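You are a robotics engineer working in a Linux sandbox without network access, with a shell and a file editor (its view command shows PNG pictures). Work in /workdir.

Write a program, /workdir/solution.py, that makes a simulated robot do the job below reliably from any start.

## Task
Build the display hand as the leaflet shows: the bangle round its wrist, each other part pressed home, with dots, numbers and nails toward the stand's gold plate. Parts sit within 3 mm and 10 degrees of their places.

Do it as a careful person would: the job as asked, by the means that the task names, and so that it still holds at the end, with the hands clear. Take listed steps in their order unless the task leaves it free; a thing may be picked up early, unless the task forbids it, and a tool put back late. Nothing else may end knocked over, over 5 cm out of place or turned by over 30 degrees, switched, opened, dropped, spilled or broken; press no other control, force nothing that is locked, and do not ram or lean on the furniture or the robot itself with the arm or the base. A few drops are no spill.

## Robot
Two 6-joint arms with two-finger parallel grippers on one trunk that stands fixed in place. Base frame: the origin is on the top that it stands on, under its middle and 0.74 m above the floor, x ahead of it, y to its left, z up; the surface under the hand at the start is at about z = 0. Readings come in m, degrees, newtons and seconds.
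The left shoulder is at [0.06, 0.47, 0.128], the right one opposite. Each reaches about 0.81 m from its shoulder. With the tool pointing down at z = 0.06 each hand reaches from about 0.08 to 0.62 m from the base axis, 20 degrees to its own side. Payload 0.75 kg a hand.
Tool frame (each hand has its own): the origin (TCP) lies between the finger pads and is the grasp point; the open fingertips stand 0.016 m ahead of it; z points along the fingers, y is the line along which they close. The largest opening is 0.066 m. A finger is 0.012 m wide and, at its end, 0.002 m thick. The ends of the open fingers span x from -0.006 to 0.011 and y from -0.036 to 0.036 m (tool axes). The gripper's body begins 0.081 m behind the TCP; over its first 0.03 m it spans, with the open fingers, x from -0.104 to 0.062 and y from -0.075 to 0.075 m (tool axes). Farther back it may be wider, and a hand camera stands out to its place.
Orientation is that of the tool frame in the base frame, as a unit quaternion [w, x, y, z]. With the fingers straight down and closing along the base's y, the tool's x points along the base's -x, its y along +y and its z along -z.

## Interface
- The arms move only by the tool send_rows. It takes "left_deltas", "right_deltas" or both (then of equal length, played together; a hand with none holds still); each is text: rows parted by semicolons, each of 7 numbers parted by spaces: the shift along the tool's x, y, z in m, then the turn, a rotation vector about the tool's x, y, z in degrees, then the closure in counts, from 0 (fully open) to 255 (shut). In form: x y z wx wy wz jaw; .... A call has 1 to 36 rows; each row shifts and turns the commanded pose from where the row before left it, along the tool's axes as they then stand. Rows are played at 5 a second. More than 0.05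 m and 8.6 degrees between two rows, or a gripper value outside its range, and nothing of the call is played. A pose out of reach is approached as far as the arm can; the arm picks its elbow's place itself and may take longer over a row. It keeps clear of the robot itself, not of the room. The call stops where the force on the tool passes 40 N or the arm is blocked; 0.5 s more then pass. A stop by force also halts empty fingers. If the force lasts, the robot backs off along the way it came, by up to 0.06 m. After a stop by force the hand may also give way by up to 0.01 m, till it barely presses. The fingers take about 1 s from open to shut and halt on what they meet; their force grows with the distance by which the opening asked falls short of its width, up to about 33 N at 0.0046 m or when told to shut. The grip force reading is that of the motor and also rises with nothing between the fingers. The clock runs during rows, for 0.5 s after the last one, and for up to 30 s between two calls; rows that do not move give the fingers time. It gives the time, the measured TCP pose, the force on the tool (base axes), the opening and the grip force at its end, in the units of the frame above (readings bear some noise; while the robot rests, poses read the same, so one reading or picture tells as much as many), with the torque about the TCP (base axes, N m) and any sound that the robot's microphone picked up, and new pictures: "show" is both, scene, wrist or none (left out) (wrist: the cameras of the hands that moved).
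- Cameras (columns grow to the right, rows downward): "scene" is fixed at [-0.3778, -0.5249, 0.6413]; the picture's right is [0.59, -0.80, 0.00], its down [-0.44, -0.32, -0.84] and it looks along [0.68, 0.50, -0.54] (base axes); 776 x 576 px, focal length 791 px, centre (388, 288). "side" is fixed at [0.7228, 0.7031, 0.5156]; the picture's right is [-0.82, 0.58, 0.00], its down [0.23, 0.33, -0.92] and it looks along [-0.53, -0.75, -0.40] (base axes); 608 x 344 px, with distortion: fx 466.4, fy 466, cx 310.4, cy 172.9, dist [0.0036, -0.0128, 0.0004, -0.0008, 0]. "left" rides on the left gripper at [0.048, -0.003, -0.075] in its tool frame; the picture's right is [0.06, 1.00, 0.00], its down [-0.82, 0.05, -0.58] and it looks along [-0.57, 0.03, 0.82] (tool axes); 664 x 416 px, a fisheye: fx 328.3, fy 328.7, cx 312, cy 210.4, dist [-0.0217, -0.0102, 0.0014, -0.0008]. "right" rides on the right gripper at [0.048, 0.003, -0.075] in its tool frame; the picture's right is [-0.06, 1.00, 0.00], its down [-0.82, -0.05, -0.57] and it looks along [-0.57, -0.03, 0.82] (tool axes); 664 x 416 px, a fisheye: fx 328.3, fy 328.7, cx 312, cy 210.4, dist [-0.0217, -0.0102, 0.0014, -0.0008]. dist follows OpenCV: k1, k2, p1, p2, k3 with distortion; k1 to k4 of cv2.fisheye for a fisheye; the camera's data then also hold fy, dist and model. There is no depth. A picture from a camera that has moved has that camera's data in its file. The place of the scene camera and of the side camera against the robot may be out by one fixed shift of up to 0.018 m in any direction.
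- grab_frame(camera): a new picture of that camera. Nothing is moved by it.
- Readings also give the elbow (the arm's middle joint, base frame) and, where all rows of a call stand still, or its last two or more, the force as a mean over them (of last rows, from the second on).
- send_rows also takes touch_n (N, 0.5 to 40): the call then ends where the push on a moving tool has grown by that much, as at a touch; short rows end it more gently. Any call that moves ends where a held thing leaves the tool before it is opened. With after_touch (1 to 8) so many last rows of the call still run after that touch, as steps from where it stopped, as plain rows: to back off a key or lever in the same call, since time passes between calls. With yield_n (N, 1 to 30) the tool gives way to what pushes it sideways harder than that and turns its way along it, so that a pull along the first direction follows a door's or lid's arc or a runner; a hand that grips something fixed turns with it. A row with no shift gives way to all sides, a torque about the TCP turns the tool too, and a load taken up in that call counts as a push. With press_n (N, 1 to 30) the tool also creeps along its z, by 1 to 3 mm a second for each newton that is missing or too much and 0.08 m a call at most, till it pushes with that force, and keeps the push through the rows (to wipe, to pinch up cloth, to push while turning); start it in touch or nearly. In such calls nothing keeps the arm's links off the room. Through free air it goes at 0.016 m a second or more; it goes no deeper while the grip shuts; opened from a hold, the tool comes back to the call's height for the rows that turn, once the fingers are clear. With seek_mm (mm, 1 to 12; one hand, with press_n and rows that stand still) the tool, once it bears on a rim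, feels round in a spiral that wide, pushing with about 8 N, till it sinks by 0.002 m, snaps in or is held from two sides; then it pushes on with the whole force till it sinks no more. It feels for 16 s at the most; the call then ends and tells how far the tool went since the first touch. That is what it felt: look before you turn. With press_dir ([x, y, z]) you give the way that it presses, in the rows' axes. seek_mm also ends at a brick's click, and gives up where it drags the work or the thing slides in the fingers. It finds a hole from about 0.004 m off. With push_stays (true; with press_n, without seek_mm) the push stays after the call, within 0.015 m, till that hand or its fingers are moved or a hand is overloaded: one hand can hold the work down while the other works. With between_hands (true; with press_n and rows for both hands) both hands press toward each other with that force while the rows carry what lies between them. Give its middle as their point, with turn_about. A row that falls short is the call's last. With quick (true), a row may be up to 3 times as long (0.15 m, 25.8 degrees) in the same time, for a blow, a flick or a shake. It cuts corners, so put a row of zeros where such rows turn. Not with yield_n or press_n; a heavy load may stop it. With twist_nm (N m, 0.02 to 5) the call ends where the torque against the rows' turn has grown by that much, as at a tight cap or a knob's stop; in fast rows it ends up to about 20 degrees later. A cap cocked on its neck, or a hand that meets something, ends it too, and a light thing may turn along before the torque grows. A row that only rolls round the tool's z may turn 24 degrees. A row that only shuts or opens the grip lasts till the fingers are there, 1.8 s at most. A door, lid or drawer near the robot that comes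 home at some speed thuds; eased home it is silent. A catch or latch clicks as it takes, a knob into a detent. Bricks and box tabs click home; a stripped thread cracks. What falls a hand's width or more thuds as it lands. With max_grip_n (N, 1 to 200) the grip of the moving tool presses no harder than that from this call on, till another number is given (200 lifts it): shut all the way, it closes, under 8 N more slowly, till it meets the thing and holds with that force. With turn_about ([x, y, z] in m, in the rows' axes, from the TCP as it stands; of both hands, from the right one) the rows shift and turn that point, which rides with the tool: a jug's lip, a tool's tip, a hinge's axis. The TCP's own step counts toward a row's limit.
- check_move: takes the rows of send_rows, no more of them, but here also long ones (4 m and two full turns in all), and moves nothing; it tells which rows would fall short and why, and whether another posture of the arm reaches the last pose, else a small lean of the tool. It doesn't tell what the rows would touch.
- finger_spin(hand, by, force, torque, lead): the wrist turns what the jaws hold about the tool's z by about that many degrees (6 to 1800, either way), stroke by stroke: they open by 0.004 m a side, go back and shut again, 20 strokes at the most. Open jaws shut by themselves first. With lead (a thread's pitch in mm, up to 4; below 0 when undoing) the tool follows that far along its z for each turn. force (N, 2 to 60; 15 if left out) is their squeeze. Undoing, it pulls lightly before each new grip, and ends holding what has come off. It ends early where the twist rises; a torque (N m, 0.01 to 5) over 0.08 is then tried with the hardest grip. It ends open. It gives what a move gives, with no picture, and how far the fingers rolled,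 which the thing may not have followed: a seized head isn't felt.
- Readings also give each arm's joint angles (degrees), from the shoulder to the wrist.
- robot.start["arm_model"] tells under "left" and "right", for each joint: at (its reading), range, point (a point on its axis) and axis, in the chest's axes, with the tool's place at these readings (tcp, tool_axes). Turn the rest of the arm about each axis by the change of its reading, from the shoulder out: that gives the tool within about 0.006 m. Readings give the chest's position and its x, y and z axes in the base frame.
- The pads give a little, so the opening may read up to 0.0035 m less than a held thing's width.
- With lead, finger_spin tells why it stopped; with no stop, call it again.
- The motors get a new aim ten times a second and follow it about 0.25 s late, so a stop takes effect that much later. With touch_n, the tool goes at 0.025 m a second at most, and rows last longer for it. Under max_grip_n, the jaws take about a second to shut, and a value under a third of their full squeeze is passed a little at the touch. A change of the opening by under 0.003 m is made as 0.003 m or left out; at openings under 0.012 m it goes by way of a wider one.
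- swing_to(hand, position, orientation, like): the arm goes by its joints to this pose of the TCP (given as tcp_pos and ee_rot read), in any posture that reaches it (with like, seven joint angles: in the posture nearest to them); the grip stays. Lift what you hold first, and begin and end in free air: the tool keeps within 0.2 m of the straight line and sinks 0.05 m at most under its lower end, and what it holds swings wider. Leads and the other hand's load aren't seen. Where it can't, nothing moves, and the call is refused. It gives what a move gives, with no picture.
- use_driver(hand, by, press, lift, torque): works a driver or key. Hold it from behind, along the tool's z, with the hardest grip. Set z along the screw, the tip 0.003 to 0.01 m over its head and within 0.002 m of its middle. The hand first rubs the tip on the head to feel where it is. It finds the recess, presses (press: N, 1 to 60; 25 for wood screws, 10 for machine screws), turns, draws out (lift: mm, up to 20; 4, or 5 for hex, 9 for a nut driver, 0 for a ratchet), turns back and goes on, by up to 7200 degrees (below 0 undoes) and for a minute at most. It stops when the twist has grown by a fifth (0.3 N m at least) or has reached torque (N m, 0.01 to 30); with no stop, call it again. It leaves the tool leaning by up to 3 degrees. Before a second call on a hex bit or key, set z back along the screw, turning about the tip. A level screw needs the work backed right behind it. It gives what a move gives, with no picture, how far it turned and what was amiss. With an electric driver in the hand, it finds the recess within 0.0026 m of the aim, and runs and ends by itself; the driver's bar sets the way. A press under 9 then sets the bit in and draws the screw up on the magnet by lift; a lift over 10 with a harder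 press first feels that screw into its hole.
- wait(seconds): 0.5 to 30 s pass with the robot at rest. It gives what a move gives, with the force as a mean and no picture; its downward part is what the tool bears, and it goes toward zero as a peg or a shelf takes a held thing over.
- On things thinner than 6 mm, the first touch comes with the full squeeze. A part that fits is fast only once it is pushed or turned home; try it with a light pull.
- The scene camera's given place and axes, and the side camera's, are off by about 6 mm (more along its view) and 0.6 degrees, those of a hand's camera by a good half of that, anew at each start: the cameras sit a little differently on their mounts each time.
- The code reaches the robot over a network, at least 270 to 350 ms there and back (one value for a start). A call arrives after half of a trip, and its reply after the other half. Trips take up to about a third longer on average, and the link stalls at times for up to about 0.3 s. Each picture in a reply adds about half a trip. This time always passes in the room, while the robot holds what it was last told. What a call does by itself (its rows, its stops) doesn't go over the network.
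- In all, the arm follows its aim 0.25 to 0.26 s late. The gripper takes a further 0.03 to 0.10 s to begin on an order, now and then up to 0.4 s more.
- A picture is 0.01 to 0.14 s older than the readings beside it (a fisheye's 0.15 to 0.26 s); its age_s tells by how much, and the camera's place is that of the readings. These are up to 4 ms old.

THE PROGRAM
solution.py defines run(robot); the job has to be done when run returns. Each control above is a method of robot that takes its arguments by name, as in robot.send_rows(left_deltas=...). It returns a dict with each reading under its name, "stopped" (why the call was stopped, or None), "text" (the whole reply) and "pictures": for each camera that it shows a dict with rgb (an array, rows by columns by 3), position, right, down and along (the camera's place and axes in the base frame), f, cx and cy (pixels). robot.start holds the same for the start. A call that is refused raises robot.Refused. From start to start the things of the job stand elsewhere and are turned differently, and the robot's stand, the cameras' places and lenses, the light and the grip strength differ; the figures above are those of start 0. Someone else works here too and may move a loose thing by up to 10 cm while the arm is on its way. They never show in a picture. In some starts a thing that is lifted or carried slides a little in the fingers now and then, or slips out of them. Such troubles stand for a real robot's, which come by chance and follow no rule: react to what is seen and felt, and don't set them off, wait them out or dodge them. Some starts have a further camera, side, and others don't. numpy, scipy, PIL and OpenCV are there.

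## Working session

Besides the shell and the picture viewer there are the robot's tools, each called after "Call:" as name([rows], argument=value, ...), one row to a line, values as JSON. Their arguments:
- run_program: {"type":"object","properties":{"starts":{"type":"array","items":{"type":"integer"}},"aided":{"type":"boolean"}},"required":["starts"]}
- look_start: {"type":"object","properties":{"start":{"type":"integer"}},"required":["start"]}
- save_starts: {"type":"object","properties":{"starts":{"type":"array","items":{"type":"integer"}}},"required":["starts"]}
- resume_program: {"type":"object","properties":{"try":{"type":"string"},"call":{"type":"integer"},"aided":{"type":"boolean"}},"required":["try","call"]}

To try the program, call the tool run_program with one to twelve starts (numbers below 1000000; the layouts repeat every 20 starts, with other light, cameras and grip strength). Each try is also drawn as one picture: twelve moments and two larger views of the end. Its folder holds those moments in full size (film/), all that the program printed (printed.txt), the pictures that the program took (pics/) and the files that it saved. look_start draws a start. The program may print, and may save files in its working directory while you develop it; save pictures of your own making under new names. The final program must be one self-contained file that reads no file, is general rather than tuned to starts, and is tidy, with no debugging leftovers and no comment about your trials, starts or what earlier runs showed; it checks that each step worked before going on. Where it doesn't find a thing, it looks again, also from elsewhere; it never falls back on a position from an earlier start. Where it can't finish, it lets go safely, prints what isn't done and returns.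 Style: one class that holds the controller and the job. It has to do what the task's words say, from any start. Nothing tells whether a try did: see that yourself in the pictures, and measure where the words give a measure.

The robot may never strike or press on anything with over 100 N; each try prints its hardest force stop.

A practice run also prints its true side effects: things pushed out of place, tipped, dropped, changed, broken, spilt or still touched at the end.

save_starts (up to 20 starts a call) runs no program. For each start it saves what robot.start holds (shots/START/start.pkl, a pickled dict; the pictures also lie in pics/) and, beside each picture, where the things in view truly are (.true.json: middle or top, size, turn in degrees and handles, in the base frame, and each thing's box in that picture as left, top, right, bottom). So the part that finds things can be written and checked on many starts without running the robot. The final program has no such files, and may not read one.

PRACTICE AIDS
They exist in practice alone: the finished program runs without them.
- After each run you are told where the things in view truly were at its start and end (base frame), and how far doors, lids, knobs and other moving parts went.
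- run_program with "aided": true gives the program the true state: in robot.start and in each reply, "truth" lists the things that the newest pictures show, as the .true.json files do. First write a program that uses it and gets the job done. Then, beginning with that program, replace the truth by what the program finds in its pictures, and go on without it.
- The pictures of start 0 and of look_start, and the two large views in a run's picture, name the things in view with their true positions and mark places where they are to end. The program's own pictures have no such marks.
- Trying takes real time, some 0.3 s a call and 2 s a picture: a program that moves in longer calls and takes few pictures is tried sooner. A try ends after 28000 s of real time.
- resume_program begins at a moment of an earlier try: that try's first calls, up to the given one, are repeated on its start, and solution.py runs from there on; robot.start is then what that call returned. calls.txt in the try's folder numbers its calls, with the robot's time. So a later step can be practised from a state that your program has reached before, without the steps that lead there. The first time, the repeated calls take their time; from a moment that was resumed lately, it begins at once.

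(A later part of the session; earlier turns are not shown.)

```bash
cd /workdir && cat src/e_core.py
```

```text
# ---------------------------------------------------------------- the job

FLOOR = 4 * MM
ROOM = 15 * MM
WOBBLE = doubt(0.4, 0.4, 0.4, 0.15, 0.15, 0.15)
SHAPE_ERROR = doubt(0.15, 0.15, 0.2, 0.25, 0.25, 0.4)
GAP = 5 * MM
# The jaws' play on each side before the grip and after it.
SPARE = {"wrist": (7 * MM, 3 * MM), "bangle": (3.5 * MM, 2.2 * MM), "palm": (7 * MM, 4 * MM),
         "finger": (6 * MM, 2.5 * MM), "nail": (6 * MM, 2.5 * MM)}
LIFT = 17 * MM
UP = np.array([0.0, 0.0, 1.0])
U = np.array([MM] * 3 + [DEG] * 3)  #dbg
TRUNK = np.concatenate([oval(z, radius, x=x, corners=16) for z, radius, x in (
    (20, 47, 0), (50, 47, 0), (80, 40, 0), (110, 30, -5), (150, 25, -15), (190, 25, -25))]) * MM


class Builder:
    def __init__(self, robot):
        self.robot = robot
        self.parts = part_list()
        self.arms = {}
        self.nodes = {}
        self.cov = np.zeros((0, 0))
        self.found = set()
        self.last_seen = {}
        self.homes = {}
        self.bounds = np.array([0.35, 0.3, 0.35])  # of the work: ahead, to the left, to the right
        self.shunned = []
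        self.built = []
        for hand in ("left", "right"):
            self.set_up(hand, robot.start)

    def set_up(self, hand, start):
        chain = chain_of(start, hand)
        arm = self.arms[hand] = Record(
            chain=chain, joints=chain.rest, bias=np.zeros(6), anchored=False, load=None, grasp=None,
            snapped=False,
            rising=LAG_RISING.copy(), falling=LAG_FALLING.copy(), opening=OPENING,
            mount=inverse(tool_reading(start, hand)) @ camera_reading(start["pictures"][hand]))
        self.place(hand + " base", None, chain.shoulder, doubt(4, 4, 2, 0.5, 0.5, 0.5))
        self.place(hand + " joints", hand + " base", None, np.diag(JOINT_ERROR ** 2))
        self.place(hand + " tool", hand + " joints", np.eye(4), WOBBLE)
        self.place(hand + " camera", hand + " tool", arm.mount, doubt(3.5, 3.5, 3.5, 0.5, 0.5, 0.5))
        self.place(hand + " jaws", hand + " tool", frame((1.05 * MM, 0.15 * MM, -0.27 * MM)),
                   doubt(0.4, 0.4, 0.4, 0.25, 0.25, 0.25))
        self.take_in(hand, start)

    # ------------------------------------------------------------ where things are

    def place(self, name, parent, pose, spread):
        """Enters a frame afresh, with its pose on its parent and the doubt about that."""
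        if name not in self.nodes:
            self.nodes[name] = Record(slot=slice(len(self.cov), len(self.cov) + 6))
            self.cov = np.pad(self.cov, (0, 6))
        node = self.nodes[name]
        node.parent, node.pose = parent, pose
        self.cov[node.slot] = self.cov[:, node.slot] = 0
        self.cov[node.slot, node.slot] = spread

    def loosen(self, name, spread):
        slot = self.nodes[name].slot
        self.cov[slot, slot] += spread

    def trace(self, name):
        """A frame's pose in the room, and its steps for each unknown of the filter."""
        if name is None:
            return np.eye(4), np.zeros((6, len(self.cov)))
        node = self.nodes[name]
        pose, own = node.pose, np.eye(6)
        if pose is None:
            arm = self.arms[name.split()[0]]
            pose, own = forward(arm.chain, arm.joints + arm.bias)
        above, rates = self.trace(node.parent)
        rates = adjoint(inverse(pose)) @ rates
        rates[:, node.slot] += own
        return above @ pose, rates

    def between(self, origin, name):
        """The same as seen from another frame."""
        (start, start_rates), (end, end_rates) = self.trace(origin), self.trace(name)
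        pose = inverse(start) @ end
        return pose, end_rates - adjoint(inverse(pose)) @ start_rates

    def pose(self, name, origin=None):
        return self.between(origin, name)[0]

    def hang(self, name, parent):
        """Lets a frame ride on another one from now on."""
        node = self.nodes[name]
        change = np.eye(len(self.cov))
        node.pose, change[node.slot] = self.between(parent, name)
        node.parent = parent
        self.cov = change @ self.cov @ change.T

    def spin(self, name, angle):
        """Turns the frame of a thing that looks alike both ways about its own z."""
        node, turn = self.nodes[name], upright(0, 0, 0, angle)
        node.pose = node.pose @ turn
        self.cov[node.slot] = adjoint(inverse(turn)) @ self.cov[node.slot]
        self.cov[:, node.slot] = self.cov[:, node.slot] @ adjoint(inverse(turn)).T

    def fuse(self, origin, name, fit, error=SHAPE_ERROR):
        """Takes in a measurement of one frame's pose as seen from another."""
        done = np.zeros(len(self.cov))
        for _ in range(2):
            pose, rates = self.between(origin, name)
            spread = rates @ self.cov @ rates.T + error
            gain = self.cov @ rates.T @ np.linalg.inv(np.eye(6) + fit.info @ spread)
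            change = gain @ (fit.pull + fit.info @ (step_to(pose, fit.at) + rates @ done)) - done
            done += change
            for key, node in self.nodes.items():
                if node.pose is None:
                    self.arms[key.split()[0]].bias += change[node.slot]
                else:
                    node.pose = moved(node.pose, change[node.slot])
        self.cov -= gain @ fit.info @ rates @ self.cov
        self.cov = (self.cov + self.cov.T) / 2

    def known(self):
        """The parts whose places are known: those found, unless what they sit on is lost."""
        return [name for name in self.parts
                if name in self.found and ("stand" in self.found or name not in self.built)]

    # ------------------------------------------------------------ looking

    def photograph(self, hand):
        arm = self.arms[hand]
        picture = self.robot.grab_frame(camera=hand)["pictures"][hand]
        self.stand_at(hand, camera_reading(picture) @ inverse(arm.mount))
        view = view_of(picture)
        view.hand, view.camera = hand, hand + " camera"
        self.dbg_view(view, picture)  #dbg
        fit = None if arm.load else self.fitted(view, hand + " jaws", shape=jaw_edges(arm.width))
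        if fit is not None and fit.quality > 0.5:
            self.fuse(view.camera, hand + " jaws", fit)
        jaws = self.pose(hand + " jaws", view.camera)
        for side in (1, -1):
            corners = project(view, apply(jaws, jaw_shadow(arm.width, side)))
            cv2.fillPoly(view.hidden, [corners.round().astype(np.int32)], 1)
        arm.view = view
        return view

    def in_the_way(self, view, name):
        return [(self.parts[other].shape, self.pose(other, view.camera))
                for other in self.known() if other != name]

    def fitted(self, view, name, slack=0, shape=None):
        """Matches a thing where it is expected, allowing for some more doubt than the filter has."""
        pose, rates = self.between(view.camera, name)
        return match(view, shape or self.parts[name].shape, pose,
                     rates @ self.cov @ rates.T + SHAPE_ERROR + slack,
                     [] if shape else self.in_the_way(view, name))

    def slack(self, name):
        """How a loose thing may have shifted unnoticed: in the jaws, on its seat or on the table."""
        parent = self.nodes[name].parent
        if parent is None:
            return doubt(5, 5, 0.5, 0.5, 0.5, 5)
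        if parent in self.parts:
            return doubt(3, 3, 3, 4, 4, 0) if name == "bangle" else doubt(0.3, 0.3, 4, 1, 1, 0)
        return self.in_jaws(name, doubt(3, 0.3, 4, 3 if name == "bangle" else 1, 7, 4))

    def in_jaws(self, name, spread):
        """A doubt given along the jaws' axes at their tips, as a doubt about the held part."""
        carry = adjoint(inverse(self.nodes[name].pose) @ frame(PINCH))
        return carry @ spread @ carry.T

    def see(self, view, name):
        """True if a part shows about where it is expected, False if not, None if it is out of sight."""
        fit = self.fitted(view, name)
        if fit is not None and fit.quality < 0.8 and (name not in self.built or name == "bangle"):
            other = self.fitted(view, name, self.slack(name))
            if other is not None and other.count > 35 and other.quality > max(fit.quality + 0.12, 0.58):
                self.note('  shifted', name, '%.2f -> %.2f' % (fit.quality, other.quality), step_to(self.pose(name, view.camera), other.pose) / U)  #dbg
                self.loosen(name, self.slack(name))
                fit = other
        self.dbg_fit(view, name, fit)  #dbg
        if fit is not None and fit.quality > 0.5:
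            self.fuse(view.camera, name, fit)
            return True
        return None if fit is None or fit.count < 30 else False

    def see_held(self, view, name):
        """Where a held part's foot doesn't stand out, the rest tells only how far up or down it is."""
        shape, pose = self.parts[name].shape, self.pose(name, view.camera)
        plain, whole = (len(outline(view, shape, pose, others).cue)
                        for others in (self.in_the_way(view, name), []))
        if plain >= 0.8 * whole:
            self.loosen(name, self.in_jaws(name, doubt(0.4, 0.1, 0.4, 0.3, 0.8, 0.4)))
            return self.see(view, name)
        fit = self.fitted(view, name, doubt(0, 0, 5, 0, 0, 0))
        self.dbg_fit(view, name, fit)  #dbg
        slid = step_to(pose, fit.pose)[2] if fit is not None and fit.quality > 0.55 else 0
        if abs(slid) > 1.8 * MM:
            self.note('  slid', name, '%.1f' % (slid / MM))  #dbg
            self.nodes[name].pose = self.nodes[name].pose @ frame(UP * slid)
        return None

    def look(self, hand, *needed):
        """Updates all that a hand's camera sees. A needed part that isn't there counts as lost."""
        view = self.photograph(hand)
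        for name in self.known():
            see = self.see_held if name == self.arms[hand].load else self.see
            if see(view, name) is False and name in needed:
                self.found.remove(name)
                raise RuntimeError(f"the {name} is not where it was")
        return view

    # ------------------------------------------------------------ moving

    def stand_at(self, hand, tool):
        """Notes the arm's pose. Part of its error is new after a move, the more the longer that was."""
        arm, node = self.arms[hand], self.nodes[hand + " tool"]
        joints = backward(arm.chain, inverse(arm.chain.shoulder) @ tool, arm.joints)
        if joints is None:
            return
        kept = np.exp(-np.linalg.norm(joints - getattr(arm, "before", joints)))
        node.pose = moved(np.eye(4), kept * step_to(np.eye(4), node.pose))
        self.cov[node.slot] *= kept
        self.cov[:, node.slot] *= kept
        self.cov[node.slot, node.slot] += (1 - kept ** 2) * WOBBLE
        arm.joints = arm.before = joints

    def take_in(self, hand, reply):
        arm = self.arms[hand]
        arm.joints = np.array(reply[hand + "_joint angles"])[JOINTS] * DEG
        arm.width = reply[hand + "_width"]
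        arm.force = np.array(reply[hand + "_wrist_force"])
        arm.snapped |= "snap" in (reply.get("heard") or "")
        self.stand_at(hand, tool_reading(reply, hand))
        if reply["stopped"] or not arm.anchored:
            arm.asked, arm.anchored = arm.joints, False
        if reply["stopped"] or reply.get("heard"): self.note('  !', reply["stopped"], reply.get("heard"), 'F', arm.force, 'w %.1f' % (arm.width / MM))  #dbg
        if arm.load and arm.opening == 0 and arm.width < 0.4 * self.parts[arm.load].width:
            self.last_seen[arm.load] = self.pose(arm.load)
            self.found.remove(arm.load)
            arm.load = None
            raise RuntimeError("it slipped out of the jaws")

    def jaws_at(self, hand, joints):
        arm = self.arms[hand]
        base, tool, jaws = (self.nodes[f"{hand} {key}"].pose for key in ("base", "tool", "jaws"))
        return base @ forward(arm.chain, joints + arm.bias)[0] @ tool @ jaws

    def joints_for(self, hand, pose, seed=None):
        """The readings at which the jaws truly stand at a pose; None if that is out of reach."""
        arm = self.arms[hand]
        base, tool, jaws = (self.nodes[f"{hand} {key}"].pose for key in ("base", "tool", "jaws"))
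        joints = backward(arm.chain, inverse(base) @ pose @ inverse(tool @ jaws),
                          None if seed is None else seed + arm.bias)
        return None if joints is None else joints - arm.bias

    def reaches(self, hand, pose, seed=None):
        joints = self.joints_for(hand, pose, seed)
        return joints if allowed(self.arms[hand].chain, joints) else None

    def swing(self, hand, joints):
        """Goes to joint angles by the robot's own path; after that the command is known exactly."""
        arm = self.arms[hand]
        asked = joints + (arm.rising + arm.falling) / 2
        tool = arm.chain.shoulder @ forward(arm.chain, asked)[0]
        reply = self.robot.swing_to(
            hand=hand, position=tool[:3, 3].tolist(), like=np.insert(asked / DEG, 2, 0).tolist(),
            orientation=np.roll(Rotation.from_matrix(tool[:3, :3]).as_quat(), 1).tolist())
        arm.asked, arm.anchored = asked, True
        self.take_in(hand, reply)

    def send(self, hand, commands, **options):
        """Plays joint commands as rows, with the jaws at the arm's opening."""
        arm = self.arms[hand]
        count = int(np.clip(round(255 * (1 - arm.opening / OPENING)), 0, 255))
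        rows, last = [], forward(arm.chain, arm.asked)[0]
        for command in commands:
            step = step_to(last, forward(arm.chain, command)[0])
            pieces = int(max(np.linalg.norm(step[:3]) / 0.047, np.linalg.norm(step[3:]) / (8.2 * DEG)))
            for joints in np.linspace(arm.asked, command, pieces + 2)[1:]:
                tool = forward(arm.chain, joints)[0]
                step = step_to(last, tool) / [1, 1, 1, DEG, DEG, DEG]
                rows.append(" ".join(f"{value:.6f}" for value in step) + f" {count}")
                last = tool
            arm.asked = command
        for first in range(0, len(rows), 36):
            reply = self.robot.send_rows(**{hand + "_deltas": "; ".join(rows[first:first + 36])},
                                         **options)
            self.take_in(hand, reply)
            if reply["stopped"]:
                return False
        return True

    def drive(self, hand, path):
        """Follows a path of joint angles through free air. Each command leads its joint by what
        friction and weight take from it, and that lead is learned from long moves."""
        arm = self.arms[hand]
        lead, last, run = np.clip(arm.asked - arm.joints, arm.falling, arm.rising), arm.joints, np.zeros(6)
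        commands = []
        for joints in path:
            step = (joints - last) * (np.abs(joints - last) > 0.015 * DEG)
            last, run = last + step, run * (run * step >= 0) + step
            lead = np.select([run > 0, run < 0], [arm.rising, arm.falling], lead)
            commands.append(joints + lead)
        self.play(hand, commands)
        for known, side in ((arm.rising, 1), (arm.falling, -1)):
            known += (side * run > 2 * DEG) * 0.5 * np.clip(arm.asked - arm.joints - known, -DEG, DEG)

    def play(self, hand, commands):
        if not self.send(hand, list(commands) + [commands[-1]]):
            raise RuntimeError("the hand met something")

    def eased(self, start, end):
        """Shares of a move from rest to rest, one for each row."""
        step = step_to(start, end)
        rows = 1 + int(1.5 * max(np.linalg.norm(step[:3]) / 0.012, np.linalg.norm(step[3:]) / (7 * DEG)))
        return (1 - np.cos(np.linspace(0, np.pi, rows + 1)[1:])) / 2

    def line(self, hand, poses):
        """Joint angles that take the jaws in straight lines through poses."""
        joints, start, path = self.arms[hand].joints, self.pose(hand + " jaws"), []
        for end in poses:
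            for share in self.eased(start, end):
                joints = self.joints_for(hand, moved(start, share * step_to(start, end)), joints)
                if joints is None:
                    raise RuntimeError("a move leads out of reach")
                path.append(joints)
            start = end
        return path

    def go(self, hand, *poses):
        self.drive(hand, self.line(hand, poses))

    def altered(self, hand, command, motion):
        """A joint command after a rigid motion of the jaws in the room."""
        command = self.joints_for(hand, motion @ self.jaws_at(hand, command), command)
        if command is None:
            raise RuntimeError("a move leads out of reach")
        return command

    def dip(self, hand, command):
        """Rises over a command and comes down on it. The joints stick and slip by millimetres, but
        when they always come from the same side they always stop equally far from their command."""
        outward = self.pose(hand + " jaws")[:3, 3] - self.arms[hand].chain.shoulder[:3, 3]
        axes = np.array([UP, unit(np.cross(UP, outward))]) * MM
        self.play(hand, [self.altered(hand, command, frame(shift @ axes)) for shift in np.array(
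            [(5, 0), (10, 3), (10, 5), (10, 5), (7.5, 3), (5, 1), (2.5, 0), (0, 0)])])

    def settle(self, hand, name, goal, within):
        """After a dip, dips again till a frame that rides on the jaws has stopped at a pose."""
        for _ in range(8):
            pose = self.pose(name)
            miss, turn = goal[:3, 3] - pose[:3, 3], pose[:3, :3] @ step_to(pose, goal)[3:]
            self.note('  miss', name, miss / MM, turn / DEG)  #dbg
            if np.hypot(*miss[:2]) < within and abs(miss[2]) < 2.5 * MM and np.abs(turn).max() < 1.2 * DEG:
                return
            motion = frame(pose[:3, 3] + 0.85 * miss, turn * (np.abs(turn) > 0.7 * DEG)) @ frame(-pose[:3, 3])
            self.dip(hand, self.altered(hand, self.arms[hand].asked, motion))

    def sink(self, hand, name, level, pace):
        """Goes on down after a dip till a frame has reached a height or is held up."""
        arm, stalls = self.arms[hand], 0
        for _ in range(30):
            height = self.pose(name)[2, 3]
            if height < level + 1 * MM or stalls > (1.7 * pace if arm.force[2] < 14 else 0) or arm.snapped:
                return
            step = np.clip(0.6 * (height - level), 1.3 * MM, pace)
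            self.play(hand, [self.altered(hand, arm.asked, frame(-UP * step * share)) for share in (0.5, 1)])
            stalls = stalls + step if height - self.pose(name)[2, 3] < 0.25 * step else 0

    def bend(self, hand, joints, point):
        """What the joint commands must lead by for each newton of push straight down at a point."""
        arm = self.arms[hand]
        tool, rates = forward(arm.chain, joints + arm.bias)
        tool = self.nodes[hand + " base"].pose @ tool
        spot = inverse(tool) @ frame(point)
        return -(adjoint(inverse(spot)) @ rates)[2] / STIFFNESS

    def push(self, hand, name, hopeless):
        """Presses a part down, harder and harder till it snaps home, then eases off."""
        arm = self.arms[hand]
        for _ in range(7):
            more = 4.5 * self.bend(hand, arm.joints, self.pose(name)[:3, 3])
            going = not arm.snapped and self.send(hand, [arm.asked + more * k for k in (0.5, 1, 1)])
            self.note('  push', step_to(self.seat(name), self.pose(name)) / U, 'F', arm.force, 'w %.1f' % (arm.width / MM))  #dbg
            if arm.snapped or not going or hopeless():
                break
        if arm.anchored:
            self.play(hand, np.linspace(arm.asked, arm.joints + (arm.rising + arm.falling) / 2, 4)[1:])

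    def grip(self, hand, opening):
        arm = self.arms[hand]
        arm.opening = opening
        self.send(hand, [arm.asked])

    # ------------------------------------------------------------ keeping clear

    def obstacles(self, without=None):
        """Points on the robot's trunk and on all parts; a lost one counts where it was last seen."""
        self.last_seen.update({name: self.pose(name) for name in self.known()})
        return np.concatenate([TRUNK] + [apply(pose, self.parts[name].shape.cloud)
                                         for name, pose in self.last_seen.items() if name != without])

    def beyond(self, points):
        """How far points lie outside the space over the work, where other things may stand."""
        (x, y, z), (ahead, left, right) = np.transpose(points), self.bounds
        aside = np.maximum(y - left, -y - right)
        return np.max([np.minimum(x - z / 3 - ahead, 0.28 - z), 0 * z,
                       np.min([aside, 0.08 + 0.7 * aside - z, 0.17 - z], 0)], 0)

    def stake_out(self):
        """The work reaches a little past the places where its parts were first found."""
        for name in self.found - set(self.homes):
            self.homes[name] = self.pose(name)
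            x, y, _ = apply(self.homes[name], self.parts[name].shape.cloud).T
            self.bounds = np.maximum(self.bounds, np.max([x, y, -y], 1) + 0.055)

    def bulk(self, width, name=None, held=None):
        """The convex bodies that move with the jaws, each with its pose on them."""
        bodies = [(hull, np.eye(4)) for hull in gripper_hulls(width)]
        if name:
            bodies += [(hull, held) for _, hull in self.parts[name].shape.hulls]
        return bodies

    def load_of(self, hand, width):
        """The same for a hand as it is: with what it holds, or else with the jaws at a width."""
        name = self.arms[hand].load
        if name is None:
            return self.bulk(width)
        return self.bulk(self.parts[name].width, name, self.pose(name, hand + " jaws"))

    def way_out(self, hand, pose, bulk, cloud):
        """Poses that lead the jaws in straight lines from this one into free air; None if none do."""
        joints = self.reaches(hand, pose)
        least = min(clearance(pose, bulk, cloud) - 1 * MM, 2.5 * MM)
        homeward = self.arms[hand].chain.shoulder[:3, 3] - pose[:3, 3]
        around = sorted(unit(np.array([(np.cos(a), np.sin(a), 0.3) for a in np.arange(12) * np.pi / 6])),
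                        key=lambda way: -way @ homeward)
        for rise in range(0, 60, 4):
            start = shifted(pose, UP * rise * MM)
            if joints is None or clearance(start, bulk, cloud) < least:
                return None
            for way in [UP, -pose[:3, 2]] + around if rise % 12 == 0 else []:
                for distance in np.arange(4, 100, 4) * MM:
                    there = shifted(start, way * distance)
                    room = clearance(there, bulk, cloud)
                    if room < least or room >= ROOM:
                        break
                if room >= ROOM and all(self.reaches(hand, p, joints) is not None for p in (start, there)):
                    return [start, there] if rise else [there]
        return None

    def outside(self, hand, pose):
        """The way out from a pose for the jaws as they are."""
        arm = self.arms[hand]
        way = self.way_out(hand, pose, self.load_of(hand, arm.opening), self.obstacles(arm.load))
        return way or [shifted(pose, UP * 30 * MM)]

    def travel(self, hand, goal):
        """Moves through free air to a pose of the jaws, round whatever stands between."""
        arm = self.arms[hand]
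        if not arm.anchored:
            self.swing(hand, arm.joints)
        bulk, cloud = self.load_of(hand, max(arm.width, arm.opening)), self.obstacles(arm.load)
        ends = [(self.pose(hand + " jaws"), arm.joints), (goal, self.reaches(hand, goal))]
        if ends[1][1] is None:
            raise RuntimeError("a place is out of reach")
        least = min([clearance(pose, bulk, cloud) for pose, _ in ends] + [ROOM]) - 2 * MM
        outmost = max(self.beyond(apply(pose, EXTREMES)).max() for pose, _ in ends)
        detours = []
        for pose, joints in ends:
            home = unit((arm.chain.shoulder[:3, 3] - pose[:3, 3]) * (1, 1, 0))
            axes = np.array([home, np.cross(UP, home), UP]) * MM
            stops = [self.reaches(hand, shifted(pose, shift @ axes), joints) for shift in np.array([
                (0, 0, 30), (0, 0, 70), (0, 0, 130), (60, 0, 30), (110, 0, 70), (30, 80, 20),
                (30, -80, 20), (100, 100, 30), (100, -100, 30)])]
            detours.append([joints] + [stop for stop in stops if stop is not None])
        routes = [(arm.joints, first, second, ends[1][1]) for first, second in product(*detours)]
        routes.sort(key=lambda route: np.linalg.norm(np.diff(route, axis=0)[:, :3], axis=1).sum())
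        free = {}

        def leg_is_free(leg, start, end, spare):
            key = (leg, start.tobytes(), end.tobytes())
            if key not in free:
                steps = 2 + int(np.abs((end - start) * (1, 1, 1, 0.4, 0.4, 0.2)).max() / (1.2 * DEG))
                poses = ((self.jaws_at(hand, start + share * (end - start)), min(share, 1 - share, 0.25))
                         for share in np.linspace(0, 1, steps))
                free[key] = all(self.beyond(apply(pose, EXTREMES)).max() < outmost + 10 * MM
                                and clearance(pose, bulk, cloud) >= least + 4 * spare * share
                                for pose, share in poses)
            return free[key]

        for route in routes:
            legs = list(zip(route, route[1:]))
            spare = min(15 * MM, np.abs(route[2] - route[1])[:3].max() * 0.03)
            if all(leg_is_free(k, *legs[k], spare * (k == 1)) for k in (0, 2, 1)):
                break
        else:
            raise RuntimeError("no free way")
        path = []
        for start, end in legs:
            if np.any(start != end):
                rows = 2 + int((2.5 if outmost else 1.4) * np.abs((end - start) / (5, 6, 7, 8, 8, 8)).max() / DEG)
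                path += [start + (end - start) * (1 - np.cos(a)) / 2
                         for a in np.linspace(0, np.pi, rows + 1)[1:]]
        self.drive(hand, path)
```

```bash
cd /workdir && cat src/f_find.py src/f_job.py src/g_main.py
```

```text
    # ------------------------------------------------------------ finding

    def vantage(self, hand, point, distance, slope, azimuth):
        """Takes the camera to see a point from about that far, off the vertical and from that side."""
        arm = self.arms[hand]
        bulk, cloud = self.load_of(hand, OPENING), self.obstacles(arm.load)
        mount = self.pose(hand + " camera", hand + " jaws")[:3, 3]
        for less, turn, back in sorted(product((0, 12, 24), (0, 20, -20, 40, -40, 65, -65), (0, 40, 80)),
                                       key=lambda o: 2 * o[0] + abs(o[1]) + o[2] / 2):
            sight = pointing(azimuth + turn * DEG, (slope - less) * DEG)
            jaws = sight @ frame(turn=(0, 17 * DEG, 0))
            jaws[:3, 3] = point - (distance + back * MM) * sight[:3, 2] - jaws[:3, :3] @ mount
            if (self.beyond(apply(jaws, EXTREMES)).max() <= max(0, self.beyond(point) - 0.04)
                    and self.reaches(hand, jaws) is not None and clearance(jaws, bulk, cloud) > 2 * ROOM):
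                self.travel(hand, jaws)
                self.note('vantage', hand, point / MM, distance, slope - less, '%.0f' % (azimuth / DEG + turn), back)  #dbg
                return self.look(hand)
        return None

    def candidates(self, view, name, centre, radius):
        """Where a part may be in a picture: each place with its fit and a score."""
        part, camera, options = self.parts[name], self.pose(view.camera), []
        for pose in scan(view, camera, part, rests_of(part), centre, radius, 7 if name in DIGITS else 3):
            for doubts in ((3, 3, 1.5, 0.3, 0.3, 10), (1, 1, 1.5, 0.3, 0.3, 6)):
                self.place(name, None, pose, doubt(*doubts))
                fit = self.fitted(view, name)
                if fit is None or fit.quality < 0.45:
                    break
                pose = camera @ fit.pose
                pose = upright(*pose[:2, 3], part.floor, yaw_of(pose))
            else:
                colour = colouring(view, part, apply(fit.pose, part.spots)[:, None])[0]
                options.append(Record(name=name, fit=fit, pose=pose,
                                      score=fit.quality * min(1, colour + 0.3)))
        return options

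    def discover(self, view, names, centre, radius):
        """Gives each part its own place among those in a picture. Returns the parts that got one."""
        taken = [self.pose(name)[:3, 3] for name in self.known() if name not in self.built]
        places, best = [], {}
        for name in names:
            for option in self.candidates(view, name, centre, radius):
                here = option.pose[:3, 3]
                if (option.score > 0.4 and (name not in self.homes or here[0] < self.bounds[0] + 0.035)
                        and all(np.linalg.norm(here - other) > 14 * MM for other in taken)):
                    if all(np.linalg.norm(here - other) > 16 * MM for other in places):
                        places.append(here)
                    key = names.index(name), np.linalg.norm(places - here, axis=1).argmin()
                    best[key] = max(option, best.get(key, option), key=lambda o: o.score)
        scores = np.zeros((len(names), len(places)))
        for key, option in best.items():
            scores[key] = option.score
        self.note('  scores', [n[:3] for n in names], (scores * 100).astype(int).tolist())  #dbg
        chosen = [best[key] for key in zip(*linear_sum_assignment(-scores)) if scores[key] > 0.6]
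        for option in chosen:
            self.place(option.name, None, option.pose, doubt(30, 30, 1.5, 0.3, 0.3, 10))
            self.fuse(view.camera, option.name, option.fit)
            self.last_seen[option.name] = self.pose(option.name)
            self.dbg_fit(view, option.name, option.fit)  #dbg
        return [option.name for option in chosen]

    def line_up(self, view, names):
        """Small parts that stand in a row face across it, which tells their turn best."""
        kind = self.parts[names[0]].kind
        mates = names + [name for name in self.known()
                         if self.parts[name].kind == kind and self.nodes[name].parent is None]
        spots = np.array([self.pose(name)[:2, 3] for name in mates])
        rows = [np.abs((spots - a) @ (unit(b - a)[::-1] * (1, -1))) < 2.5 * MM
                for a, b in combinations(spots, 2)]
        row = max(rows, key=np.sum, default=[])
        if np.sum(row) < 3:
            return
        along = np.linalg.svd(spots[row] - spots[row].mean(0))[2][0]
        for name in np.array(names)[row[:len(names)]]:
            turn = wrapped(np.arctan2(along[1], along[0]) - yaw_of(self.pose(name)), np.pi)
            self.note('  row', name, '%.0f' % (turn / DEG))  #dbg
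            if kind == "finger" or abs(turn) < 25 * DEG:
                self.loosen(name, doubt(0, 0, 0, 0, 0, 40))
                self.fuse(view.camera, name, Record(
                    at=self.pose(name, view.camera) @ upright(0, 0, 0, turn), pull=np.zeros(6),
                    info=np.diag([0, 0, 0, 0, 0, 1 / DEG ** 2])))

    def turn_to_front(self, view, name):
        """Settles by its mark which way round a part stands. False if the mark doesn't show."""
        mark, pose = self.parts[name].mark, self.pose(name, view.camera)
        if mark is None:
            return True
        front, back = (marking(view, mark, pose @ upright(0, 0, 0, turn)) for turn in (0, np.pi))
        self.note('  marks', name, '%.1f %.1f' % (front, back))  #dbg
        if back > front:
            self.spin(name, np.pi)
        return max(front, back) > max(1, 1.5 * min(front, back))

    def inspect(self, hand, names, glimpsed):
        """Looks at parts of one kind from near by, from side to side till all show their fronts."""
        centre = np.mean([self.last_seen[name][:3, 3] for name in glimpsed], 0)
        outward = centre - (self.arms[hand].chain.shoulder[:3, 3] if names == ["stand"] else 0)
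        azimuth = np.arctan2(outward[1], outward[0]) / (1 if names == ["stand"] else 3)
        for turn in (0, 50, -50, 100, -100):
            view = self.vantage(hand, centre + UP * 20 * MM, 0.22, 42, azimuth + turn * DEG)
            seen = self.discover(view, names, centre, 0.11) if view else []
            if len(seen) < len(glimpsed) and turn != -100:
                continue
            if seen:
                self.line_up(view, seen)
            fronts = [self.turn_to_front(view, name) for name in seen]
            if all(fronts) or turn == -100:
                self.found.update(seen)
                return

    def locate(self, hand, name, others=()):
        """Searches from high up for a part, and on the way for others: where it is likely first."""
        side = 1 if hand == "left" else -1
        usual = (0.23, 0, 0) if name == "stand" else (0.27, 0.25 * side, 0)
        start = self.last_seen[name][:3, 3] * (1, 1, 0) if name in self.last_seen else np.array(usual)
        around = [(0.13 * np.cos(a), 0.13 * np.sin(a), 0) for a in np.arange(6) * np.pi / 3]
        for spot in np.clip(start + np.array([(0, 0, 0)] + around), (0.1, -1, 0), (self.bounds[0], 1, 0)):
            if name in self.found:
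                return
            outward = spot - self.arms[hand].chain.shoulder[:3, 3]
            view = self.vantage(hand, spot, 0.34, 22, np.arctan2(outward[1], outward[0] + 0.1))
            missing = [other for other in self.parts
                       if other in (name, *others) and other not in self.found]
            glimpsed = self.discover(view, missing, spot, 0.17) if view else []
            for kind in dict.fromkeys(self.parts[other].kind for other in glimpsed):
                self.inspect(hand, *([other for other in group if self.parts[other].kind == kind]
                                     for group in (missing, glimpsed)))
            self.stake_out()
        if name not in self.found:
            raise RuntimeError(f"the {name} is nowhere to be seen")

    # ------------------------------------------------------------ fitting one part

    def seat(self, name, above=0.0):
        part = self.parts[name]
        return self.pose(part.host) @ part.seat @ frame(UP * above)

    def risk(self, pose):
        """A cost for jaws that reach outside the work, or go where they have not got to before."""
        near = [np.abs(step_to(pose, other) / ([0.02] * 3 + [0.4] * 3)).max() < 1 for other in self.shunned]
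        return np.sum((self.beyond(apply(pose, EXTREMES)) / 0.025) ** 2) + 3 * sum(near)

    def plan(self, hand, name):
        """Chooses a grasp that reaches the part and its seat and leaves room for the jaws at both."""
        part = self.parts[name]
        wide, loose = (self.bulk(part.width + 2 * spare) for spare in SPARE[part.kind])
        seat, hover = self.seat(name), self.seat(name, part.depth + GAP)
        now, rest = self.obstacles(), self.obstacles(name)
        after = np.r_[rest, apply(seat, part.shape.cloud)]
        options = []
        for awkward, grasp in grasps_of(part):
            joints = self.reaches(hand, hover @ grasp)
            if joints is None or any(self.reaches(hand, pose @ grasp, joints) is None
                                     for pose in (seat, shifted(hover, UP * 15 * MM))):
                continue
            room = min(clearance(seat @ grasp, loose, rest), clearance(hover @ grasp, loose, rest))
            give = 0 if part.kind == "bangle" else 30 * self.bend(hand, joints, hover[:3, 3]) / (5 * DEG)
            awkward += (np.sum(give ** 2) + max(0, 50 - joints[2] / DEG) ** 2 / 150 + self.risk(seat @ grasp)
                        + max(0, 5 - room / MM) ** 2 / 4 + (joints[5] / (170 * DEG)) ** 2)
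            for spin in np.arange(12 if part.kind == "bangle" else 1) * np.pi / 6:
                pose = self.pose(name) @ upright(0, 0, 0, spin) @ grasp
                joints = self.reaches(hand, pose)
                if joints is not None and room > 0.5 * MM:
                    cramped = max(0, joints[2] / DEG - 130) ** 2 / 200 + (joints[3] / (60 * DEG)) ** 2
                    options.append((awkward + cramped + self.risk(pose), spin, grasp))
        for awkward, spin, grasp in sorted(options, key=lambda option: option[:2]):
            here = self.pose(name) @ upright(0, 0, 0, spin)
            held = self.bulk(part.width, name, inverse(grasp))
            legs = ((here @ grasp, wide, now), (shifted(here, UP * LIFT) @ grasp, held, rest),
                    (hover @ grasp, held, rest), (seat @ grasp, loose, after))
            if (clearance(here @ grasp, wide, rest) > 1 * MM
                    and all(self.way_out(hand, *leg) is not None for leg in legs)):
                self.spin(name, spin)
                self.note('plan', name, 'cost %.2f' % awkward, 'risk %.1f %.1f' % (self.risk(here @ grasp), self.risk(seat @ grasp)), 'spin %.1f' % spin, 'at', grasp[:3, 3] / MM, 'z', grasp[:3, 2], 'y', grasp[:3, 1], 'q', self.reaches(hand, hover @ grasp) / DEG)  #dbg
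                return grasp
        raise RuntimeError("no grasp reaches both the part and its seat")

    def approach(self, hand, name, grasp):
        """Takes the empty jaws to a pose on a part, with one more look at it on the way."""
        jaws, over = hand + " jaws", frame(UP * 9 * MM)
        self.arms[hand].snapped = False
        way = inverse(self.pose(name)) @ self.outside(hand, over @ self.pose(name) @ grasp)[::-1]
        self.travel(hand, self.pose(name) @ way[0])
        self.look(hand, name)
        goal = self.pose(name) @ grasp
        self.shunned.append(goal)
        self.go(hand, *self.pose(name) @ way, over @ goal)
        self.dip(hand, self.arms[hand].asked)
        self.settle(hand, jaws, over @ goal, 1 * MM)
        self.sink(hand, jaws, goal[2, 3], 6 * MM)
        self.note('  at', step_to(goal, self.pose(jaws)) / U, 'q', self.arms[hand].joints / DEG)  #dbg
        if np.abs(step_to(self.pose(jaws), goal)[:3]).max() > 3 * MM:
            raise RuntimeError("the jaws do not get to it")
        self.shunned.pop()

    def take(self, hand, name, grasp):
        """Shuts the jaws on a part."""
        part, arm, jaws = self.parts[name], self.arms[hand], hand + " jaws"
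        arm.opening, arm.grasp = part.width + 2 * SPARE[part.kind][0], grasp
        self.approach(hand, name, grasp)
        self.grip(hand, 0.0)
        self.note('gripped', '%.1f' % (arm.width / MM), 'want %.1f' % (part.width / MM), 'F', arm.force, step_to(grasp, self.pose(jaws, name)) / U)  #dbg
        if not -3.5 * MM < arm.width - part.width < 2.5 * MM:
            self.found.remove(name)
            raise RuntimeError("the jaws missed it")
        held = self.pose(name, jaws)
        held[1, 3] -= (held @ grasp @ frame(PINCH))[1, 3]
        arm.load = name
        self.place(name, jaws, held, np.zeros((6, 6)))
        self.loosen(name, self.in_jaws(name, doubt(0.7, 0.3, 0.9, 5 if name == "bangle" else 0.8, 1.5, 1)))

    def pick(self, hand, name):
        self.take(hand, name, self.plan(hand, name))
        lifted = shifted(self.pose(hand + " jaws"), UP * LIFT)
        self.go(hand, lifted, *self.outside(hand, lifted))
        self.look(hand)

    def showing_pose(self, hand, name, entry):
        """A pose near the entry from which the camera sees much of the held part and of its host."""
        arm, host = self.arms[hand], self.parts[name].host
        bulk, cloud = self.load_of(hand, 0), self.obstacles(name)
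        mount, held = (self.pose(key, hand + " jaws") for key in (hand + " camera", name))

        def worth(pose):
            if self.reaches(hand, pose) is None or clearance(pose, bulk, cloud) < ROOM:
                return -1
            back = inverse(pose @ mount)
            scene = {key: (self.parts[key].shape, back @ self.pose(key)) for key in ["stand"] + self.built}
            scene[name] = (self.parts[name].shape, back @ pose @ held)
            return np.prod([10 + len(outline(arm.view, *scene[key], [scene[other] for other in scene
                                                                     if other != key]).cue)
                            for key in (name, host)])

        return max([entry] + [shifted(entry, (0.03 * np.cos(a), 0.03 * np.sin(a), 0.005))
                              for a in np.arange(8) * np.pi / 4], key=worth)

    def target(self, hand, name, above=0.0):
        """The pose for a held part over its seat. The bangle keeps the slant it has in the jaws."""
        slant = np.eye(4)
        if name == "bangle":
            grasp = self.arms[hand].grasp
            slant, pinch = grasp @ self.pose(name, hand + " jaws"), apply(grasp, PINCH)
            slant[:3, 3] += pinch - apply(slant, pinch)
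        return self.seat(name, above) @ slant

    def way_in(self, hand, name):
        """Poses that lead from free air to where the held part hovers over its seat."""
        hover = self.target(hand, name, self.parts[name].depth + GAP) @ self.pose(hand + " jaws", name)
        return self.outside(hand, hover)[::-1] + [hover]

    def check_hold(self, hand):
        """Looks at the held part and at the work, either of which may have shifted a little."""
        self.loosen("stand", doubt(0.4, 0.4, 0, 0, 0, 0.3))
        self.look(hand, "stand")

    def bring(self, hand, name):
        self.travel(hand, self.showing_pose(hand, name, self.way_in(hand, name)[0]))
        self.check_hold(hand)
        entry, *rest = self.way_in(hand, name)
        self.travel(hand, entry)
        self.go(hand, *rest)

    def proud(self, name):
        """How far a part stands off its seat."""
        return (inverse(self.seat(name)) @ self.pose(name))[2, 3]

    def insert(self, hand, name):
        """Sets a hovering part gently onto its seat and pushes. From a rim it lifts and aims anew."""
        arm, depth = self.arms[hand], self.parts[name].depth
        hovering, entered = arm.asked, max(depth - 4.5 * MM, 6.2 * MM)
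        for count, (x, y, turn) in enumerate(((0, 0, 0), (0, 0, 0), (0, 0, 0), (0, 1, 0), (0, -1, 0),
                                              (1, 0, 0), (-1, 0, 0), (0, 0, 4), (0, 0, -4))):
            if count in (2, 5):
                self.dip(hand, hovering)
                self.withdraw(hand)
                self.bring(hand, name)
                hovering = arm.asked
            self.dip(hand, hovering)
            self.check_hold(hand)
            goal = self.seat(name, depth + GAP) @ upright(x * MM, y * MM, 0, turn * DEG)
            self.settle(hand, name, goal, 0.55 * MM)
            hovering = arm.asked
            self.sink(hand, name, self.seat(name)[2, 3], 3 * MM)
            aside = np.hypot(*step_to(goal, self.pose(name))[:2])
            self.note('  sunk', step_to(self.seat(name), self.pose(name)) / U, 'F', arm.force)  #dbg
            if arm.snapped or aside < 1.1 * MM or self.proud(name) < entered:
                limit = entered if count < 2 else max(entered, depth - 2.2 * MM)
                self.push(hand, name, lambda: not -4.5 * MM < self.proud(name) < limit)
            if not arm.snapped and self.proud(name) < entered:
                self.look(hand)
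            if arm.snapped or self.proud(name) < entered:
                return
        self.dip(hand, hovering)
        raise RuntimeError("it does not go onto its seat")

    def lower(self, hand, name):
        """Threads the hovering bangle over the wrist and sets it down on the stand."""
        self.dip(hand, self.arms[hand].asked)
        self.check_hold(hand)
        for start, end in ((self.parts[name].depth + GAP, 46 * MM), (46 * MM, 0.5 * MM)):
            self.settle(hand, name, self.target(hand, name, start), 1 * MM)
            self.sink(hand, name, self.target(hand, name, end)[2, 3], 6 * MM)
        self.note('  sunk', step_to(self.target(hand, name), self.pose(name)) / U, 'F', self.arms[hand].force)  #dbg
        if self.pose(name)[2, 3] > self.target(hand, name, 20 * MM)[2, 3]:
            raise RuntimeError("it does not go over the wrist")

    def release(self, hand, name):
        """Lets go of a part on its seat, draws back and looks how it sits."""
        part, arm = self.parts[name], self.arms[hand]
        pose, cloud = self.pose(hand + " jaws"), self.obstacles()
        arm.load = None
        self.grip(hand, max(part.width + 2 * (SPARE[part.kind][1] + np.array([0, 1, 2, 3.5]) * MM),
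                            key=lambda width: clearance(pose, self.bulk(width), cloud)))
        if arm.snapped:
            self.place(name, part.host, part.seat, doubt(0.3, 0.3, 0.4, 0.5, 0.5, 1.5))
        elif name == "bangle":
            self.place(name, part.host, part.seat, doubt(1.5, 3, 0.7, 1, 1, 1))
        else:
            self.place(name, part.host, shifted(part.seat, UP * 3 * MM), doubt(0.7, 0.7, 2.5, 3, 3, 3))
        self.loosen("stand", doubt(1.5, 1.5, 0, 0, 0, 1.5))
        self.withdraw(hand)
        self.look(hand)
        self.note('seated', name, step_to(self.seat(name), self.pose(name)) / U, arm.snapped)  #dbg

    def withdraw(self, hand):
        self.go(hand, *self.outside(hand, self.pose(hand + " jaws")))

    def reach_down(self, hand, name, height, azimuths):
        """Sets the jaws' tips on a part's axis, at a height on it, as upright as they reach."""
        bulk, cloud = self.bulk(self.arms[hand].opening), self.obstacles(name)
        for tilt, azimuth in product((0, 6, 12, 19, 26), azimuths):
            grasp = frame(UP * height) @ pointing(azimuth * DEG, tilt * DEG) @ frame(-TIPS)
            pose = self.pose(name) @ grasp
            joints = self.reaches(hand, shifted(pose, UP * 20 * MM))
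            if joints is not None and joints[2] > 35 * DEG and self.way_out(hand, pose, bulk, cloud):
                return self.approach(hand, name, grasp)
        raise RuntimeError("its top is out of reach")

    def centre(self, hand, name):
        """Spreads the jaws inside the bangle till it lies evenly round the wrist."""
        for _ in range(3):
            self.note('  bangle at', step_to(self.seat(name), self.pose(name)) / U)  #dbg
            if np.linalg.norm(step_to(self.seat(name), self.pose(name))[:3]) < 1.5 * MM:
                return
            self.arms[hand].opening = 45 * MM
            self.reach_down(hand, "wrist", 5 * MM, (0, 180))
            self.grip(hand, 51 * MM)
            self.grip(hand, 45 * MM)
            self.place(name, "stand", self.parts[name].seat, doubt(1.5, 2, 0.7, 1, 1, 1))
            self.loosen("stand", doubt(1, 1, 0, 0, 0, 1))
            self.withdraw(hand)
            self.look(hand, name)

    def tamp(self, hand, name):
        """Presses on the top of a part that has not snapped. If that won't do, it is to be taken off."""
        arm, part = self.arms[hand], self.parts[name]
        if part.kind != "nail":
            arm.opening, top = 0.0, part.shape.cloud[:, 2].max()
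            self.reach_down(hand, name, top + 2 * MM, range(0, 360, 30))
            self.sink(hand, hand + " jaws", self.pose(hand + " jaws")[2, 3] - 10 * MM, 3 * MM)
            self.push(hand, name, lambda: self.pose(hand + " jaws", name)[2, 3] < top + 10 * MM)
            self.withdraw(hand)
        if not arm.snapped:
            self.hang(name, None)
            raise RuntimeError("it has not snapped home")
        self.place(name, part.host, part.seat, doubt(0.3, 0.3, 0.4, 0.5, 0.5, 1.5))

    # ------------------------------------------------------------ the whole job

    def back_off(self, hand):
        """Opens empty jaws a little and takes the hand into free air."""
        arm = self.arms[hand]
        if arm.load is None and arm.opening == 0:
            self.grip(hand, arm.width + 8 * MM)
        self.withdraw(hand)

    def fit(self, hand, name, mates):
        """Fits one part. After a mishap it goes on from wherever things then are."""
        arm = self.arms[hand]
        for attempt in range(6):
            try:
                self.note('=====', name, attempt)  #dbg
                if attempt:
                    self.back_off(hand)
                self.locate(hand, "stand")
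                self.locate(hand, name, [mate for mate in mates if mate not in self.built])
                if self.nodes[name].parent is None:
                    self.pick(hand, name)
                if arm.load:
                    self.bring(hand, name)
                    (self.lower if name == "bangle" else self.insert)(hand, name)
                    self.release(hand, name)
                if name == "bangle":
                    self.centre(hand, name)
                elif not arm.snapped:
                    self.tamp(hand, name)
                self.built.append(name)
                return True
            except (RuntimeError, self.robot.Refused) as trouble:
                print(f"{name}: {trouble}")
                self.note('TROUBLE', name, trouble)  #dbg
        return False

    def park(self, hand):
        side = 1 if hand == "left" else -1
        self.travel(hand, frame((0.25, 0.31 * side, 0.22)) @ pointing(-30 * side * DEG))

    def build(self):
        steps = list(self.parts)[1:]
        self.park("right")
        for hand, names in (("left", steps[:3]), ("right", steps[3:])):
            if self.built:
                self.vantage(hand, self.pose("wrist")[:3, 3] + UP * 0.04, 0.3, 30, 55 * DEG)
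            done = all(self.fit(hand, name, names) for name in names)
            self.park(hand)
            if not done:
                print("Not fitted:", ", ".join(name for name in steps if name not in self.built))
                return


def run(robot):
    Builder(robot).build()
```

```bash
cd /workdir && cat dbg.py ed.py notes.py ins.py om.py fk.sh rp.py; ls runs | tail -30
```

```text
from prog import *
import prog
TN={'hand stand':'stand','jade bangle':'bangle','wrist piece':'wrist','palm piece':'palm','thumb piece':'thumb','index finger piece':'index','middle finger piece':'middle','ring finger piece':'ring','little finger piece':'little','red nail tip':'thumb nail','pink nail tip':'index nail','gold nail tip':'middle nail','purple nail tip':'ring nail','teal nail tip':'little nail'}
def truth_pose(t):
    n=TN[t['name']]; off=(0,0.95,0) if n=='stand' else (11.5,0,0) if n=='palm' else (0,0.64,0) if 'nail' in n else (0,0,11) if n in DIGITS else (0,0,0)
    return upright(*t['centre'][:2],t['foot_top_z'][0],t['yaw']*DEG)@frame(np.array(off)*MM)
def overlay(v,rgb,fits,k=2):
    im=cv2.resize(rgb[:,:,::-1],None,fx=k,fy=k,interpolation=cv2.INTER_CUBIC)
    cs,_=cv2.findContours(v.hidden,cv2.RETR_LIST,cv2.CHAIN_APPROX_NONE)
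    cv2.polylines(im,[c*k for c in cs],True,(0,160,160),1)
    for shape,prior,f,others in fits:
        if f is None: continue
        for pose,col in((prior,(0,0,255)),(f.pose,(255,80,0) if f.quality>0.5 else (255,0,255))):
            e=outline(v,shape,pose,others,4.)
            for u in project(v,apply(pose,e.points)) if len(e.cue) else []:
                cv2.circle(im,tuple(np.round(((u+.5)*k-.5)*16).astype(int)),8 if k==1 else 12,col,-1,cv2.LINE_AA,4)
    return im
import pickle,time,traceback,os,sys
np.set_printoptions(precision=1,suppress=True,linewidth=200)
class Tap:
    def __init__(s,robot): s.robot=robot; s.start=robot.start; s.Refused=robot.Refused; s.log=[('start',{},robot.start)]; s.T={}; s.last=robot.start; s.grab(robot.start)
    def grab(s,r):
        for t in r.get('truth',[]):
            if t['name'] in TN: s.T[TN[t['name']]]=t
        if 'time' in r: s.last=r
    def __getattr__(s,k):
        def f(**a):
            try: r=getattr(s.robot,k)(**a)
            except s.Refused as e: s.log.append((k,a,{'refused':str(e)})); raise
            s.log.append((k,a,r)); s.grab(r); return r
        return f
class Dbg(Builder):
    def __init__(s,robot,save=True,out=sys.stdout):
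        s.shot=None; s.save=save; s.out=out; super().__init__(Tap(robot))
    def note(s,*a):
        s.flush(); print('[%d %.0f]'%(len(s.robot.log)-1,s.robot.last['time']),*a,file=s.out,flush=True)
    def dbg_text(s):
        t=s.robot.last['text'].split('\n'); return [l for l in t if not l.startswith(('time','left','right','chest','stops so far'))] or ''
    def dbg_view(s,view,picture):
        s.flush(); s.draw(); s.shot=(len(s.robot.log)-1,view,picture['rgb'],[],[])
    def dbg_fit(s,view,name,fit):
        if fit is None or s.shot is None: return
        pose=s.pose(name,view.camera); s.shot[3].append((s.parts[name].shape,pose,fit,s.in_the_way(view,name)))
        s.shot[4].append('%s %.2f/%d/%.1f'%(name[:3]+'N'*('nail' in name),fit.quality,fit.count,np.linalg.norm(step_to(pose,fit.pose)[:3])/MM))
    def flush(s):
        if s.shot and s.shot[4]: print('[%d] look'%s.shot[0],' '.join(s.shot[4]),file=s.out,flush=True); s.shot[4].clear()
    def draw(s):
        if s.shot and s.save: n,view,rgb,fits,txt=s.shot; cv2.imwrite('o%03d.jpg'%n,overlay(view,rgb,fits))
    def aid(s):
        for n in s.parts:
            if n in s.robot.T and n not in s.found: s.place(n,None,truth_pose(s.robot.T[n]),doubt(2,2,0.3,0.15,0.15,0.7)); s.found.add(n)
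        s.stake_out()
def dev_run(robot,cls=Dbg):
    b=cls(robot,out=open('notes.txt','w'))
    try: b.build()
    except Exception: b.flush(); traceback.print_exc(file=sys.stdout)
    finally: b.flush(); b.draw(); pickle.dump(b.robot.log,open('log.pkl','wb'))
def sub(f,a,b):
    s=open(f).read(); assert s.count(a)==1,(f,a,s.count(a)); open(f,'w').write(s.replace(a,b))
A='src/a_geom.py'; C='src/c_vision.py'; D='src/d_misc.py'; E='src/e_core.py'; F='src/f_find.py'; J='src/f_job.py'; G='src/g_main.py'; B='src/b_models.py'
# compact view of notes: nt.py RUN_START 'first section regex' [n sections] [keep regex]
import sys,re
a=sys.argv[1].split('_'); t=open(f'runs/{int(a[0]):03d}_start{a[1]}/notes.txt').read().split('\n')
on=0; n=int(sys.argv[3]) if len(sys.argv)>3 else 1; keep=sys.argv[4] if len(sys.argv)>4 else '.'
cur=''
for l in t:
    if '=====' in l:
        cur=l.split('===== ')[1].rsplit(' ',1)[0]
        if on: on+=1
        elif re.search(sys.argv[2],l): on=1
    if on>n: break
    if on and (re.search(keep,l) or '=====' in l) and not re.search('scores|marks|row ',l):
        if '] look ' in l:
            w=l.split(); pairs=list(zip(w[2::2],w[3::2])); me=cur[:3]+'N'*('nail' in cur)
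            l=' '.join(w[:2]+[a+' '+b for a,b in pairs if a[:3] in(me[:3],'sta','pal') or float(b[:4])<0.5])
        print(re.sub(r'\s+',' ',re.sub(r'^\[(\d+) \d+\]',r'\1',l)).replace('[ ','[').replace('press to','p').replace(' with ','/')[:130])
# compact insertion table: ins.py RUN_START [regex] [max chars]
import re,sys
a=sys.argv[1].split('_'); t=open(f'runs/{int(a[0]):03d}_start{a[1]}/notes.txt').read().split('\n')
pat=sys.argv[2] if len(sys.argv)>2 else '.'; mx=int(sys.argv[3]) if len(sys.argv)>3 else 400
out=[];
for l in t:
    if '=====' in l: out.append(l.split('===== ')[1]+' @'+l[1:].split()[0]+': ')
    if not out: continue
    m=re.search(r'(sunk|push) \[(.*?)\] F \[(.*?)\]',l)
    if m:
        v=[float(x) for x in m.group(2).split()]; f=[float(x) for x in m.group(3).split()]
        out[-1]+=('%s(%.1f,%.1f,%.1f|%.0f) '%('s'+l[1:].split()[0],*v[:3],f[2]) if m.group(1)=='sunk' else 'p%.1f|%.0f '%(v[2],f[2]))
    if 'snap' in l and '!' in l: out[-1]+='SNAP '
    if 'thud' in l: out[-1]+='THUD '
    if ' slid ' in l: out[-1]+='slid'+l.split()[-1]+' '
    if 'shifted' in l: out[-1]+='shifted:'+l.split('shifted ')[1].split(' 0.')[0]+' '
    if 'TROUBLE' in l: out[-1]+='TROUBLE '
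for o in out:
    if re.search(pat,o.split(':')[0]): print(o[:mx])
import sys,glob; from mont import *
# om.py 14_200:207,209 14_219:213 [box=..] [raw]
box=[170,0,470,260]; ims=[]; raw='raw' in sys.argv
for s in sys.argv[1:]:
    if s.startswith('box='): box=[int(v) for v in s[4:].split(',')]
for s in sys.argv[1:]:
    if ':' not in s: continue
    a,ns=s.split(':'); a=a.split('_'); d=f'runs/{int(a[0]):03d}_start{a[1]}'
    for n in ns.split(','):
        im=cv2.imread(f'{d}/o{int(n):03d}.jpg')[2*box[1]:2*box[3],2*box[0]:2*box[2]]
        k=420/im.shape[1]; ims.append(lab(cv2.resize(im,None,fx=k,fy=k,interpolation=cv2.INTER_CUBIC),n))
grid(ims,3 if len(ims)>4 else len(ims),'v/m.png')
(timeout 560 python3 fake.py 'range(0,10)' v > v/f1.txt 2>&1 &  timeout 560 python3 fake.py 'range(10,20)' v > v/f2.txt 2>&1; wait); cat v/f1.txt v/f2.txt | grep -v '^plan' | awk '/sim/{printf "%s:%s/%s ",$1,$2,$4; next} {print}' | cut -c1-400; echo; grep -h '^plan' v/f1.txt v/f2.txt | python3 -c "
import sys,re,collections
d=collections.defaultdict(list)
for l in sys.stdin: m=re.match(r'plan (.*) cost (\S+) risk (\S+)',l); d[m.group(1)].append((float(m.group(2)),float(m.group(3))))
print('; '.join('%s %.1f/%.1f r%.1f'%(k,sorted(v)[len(v)//2][0],max(v)[0],max(x[1] for x in v)) for k,v in d.items()))"
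# rebuilds the program's state at a call of a logged try: b=state('15_305',70,prog_module)
import sys,pickle,io,contextlib
from dbg import *
class Stop(BaseException): pass
def state(run,upto,cls=Dbg,hook=None):
    a=run.split('_'); L=pickle.load(open(f'runs/{int(a[0]):03d}_start{a[1]}/log.pkl','rb'))
    class Rp:
        class Refused(Exception): pass
        start=L[0][2]; i=0
        def __getattr__(s,k):
            def f(**a):
                s.i+=1
                if s.i>upto: raise Stop
                assert L[s.i][0]==k,(s.i,k,L[s.i][0]); return L[s.i][2]
            return f
    b=cls(Rp(),save=False,out=io.StringIO())
    with contextlib.redirect_stdout(io.StringIO()):
        try: b.build()
        except Stop: pass
    return b,L
008_start106
008_start107
008_start108
008_start109
008_start111
008_start117
009_start200
009_start205
009_start209
009_start219
010_start205
011_start205
012_start205
013_start205
014_start200
014_start205
014_start209
014_start219
015_start300
015_start301
015_start302
015_start303
015_start304
015_start305
015_start306
015_start307
015_start308
015_start309
015_start310
015_start311
```

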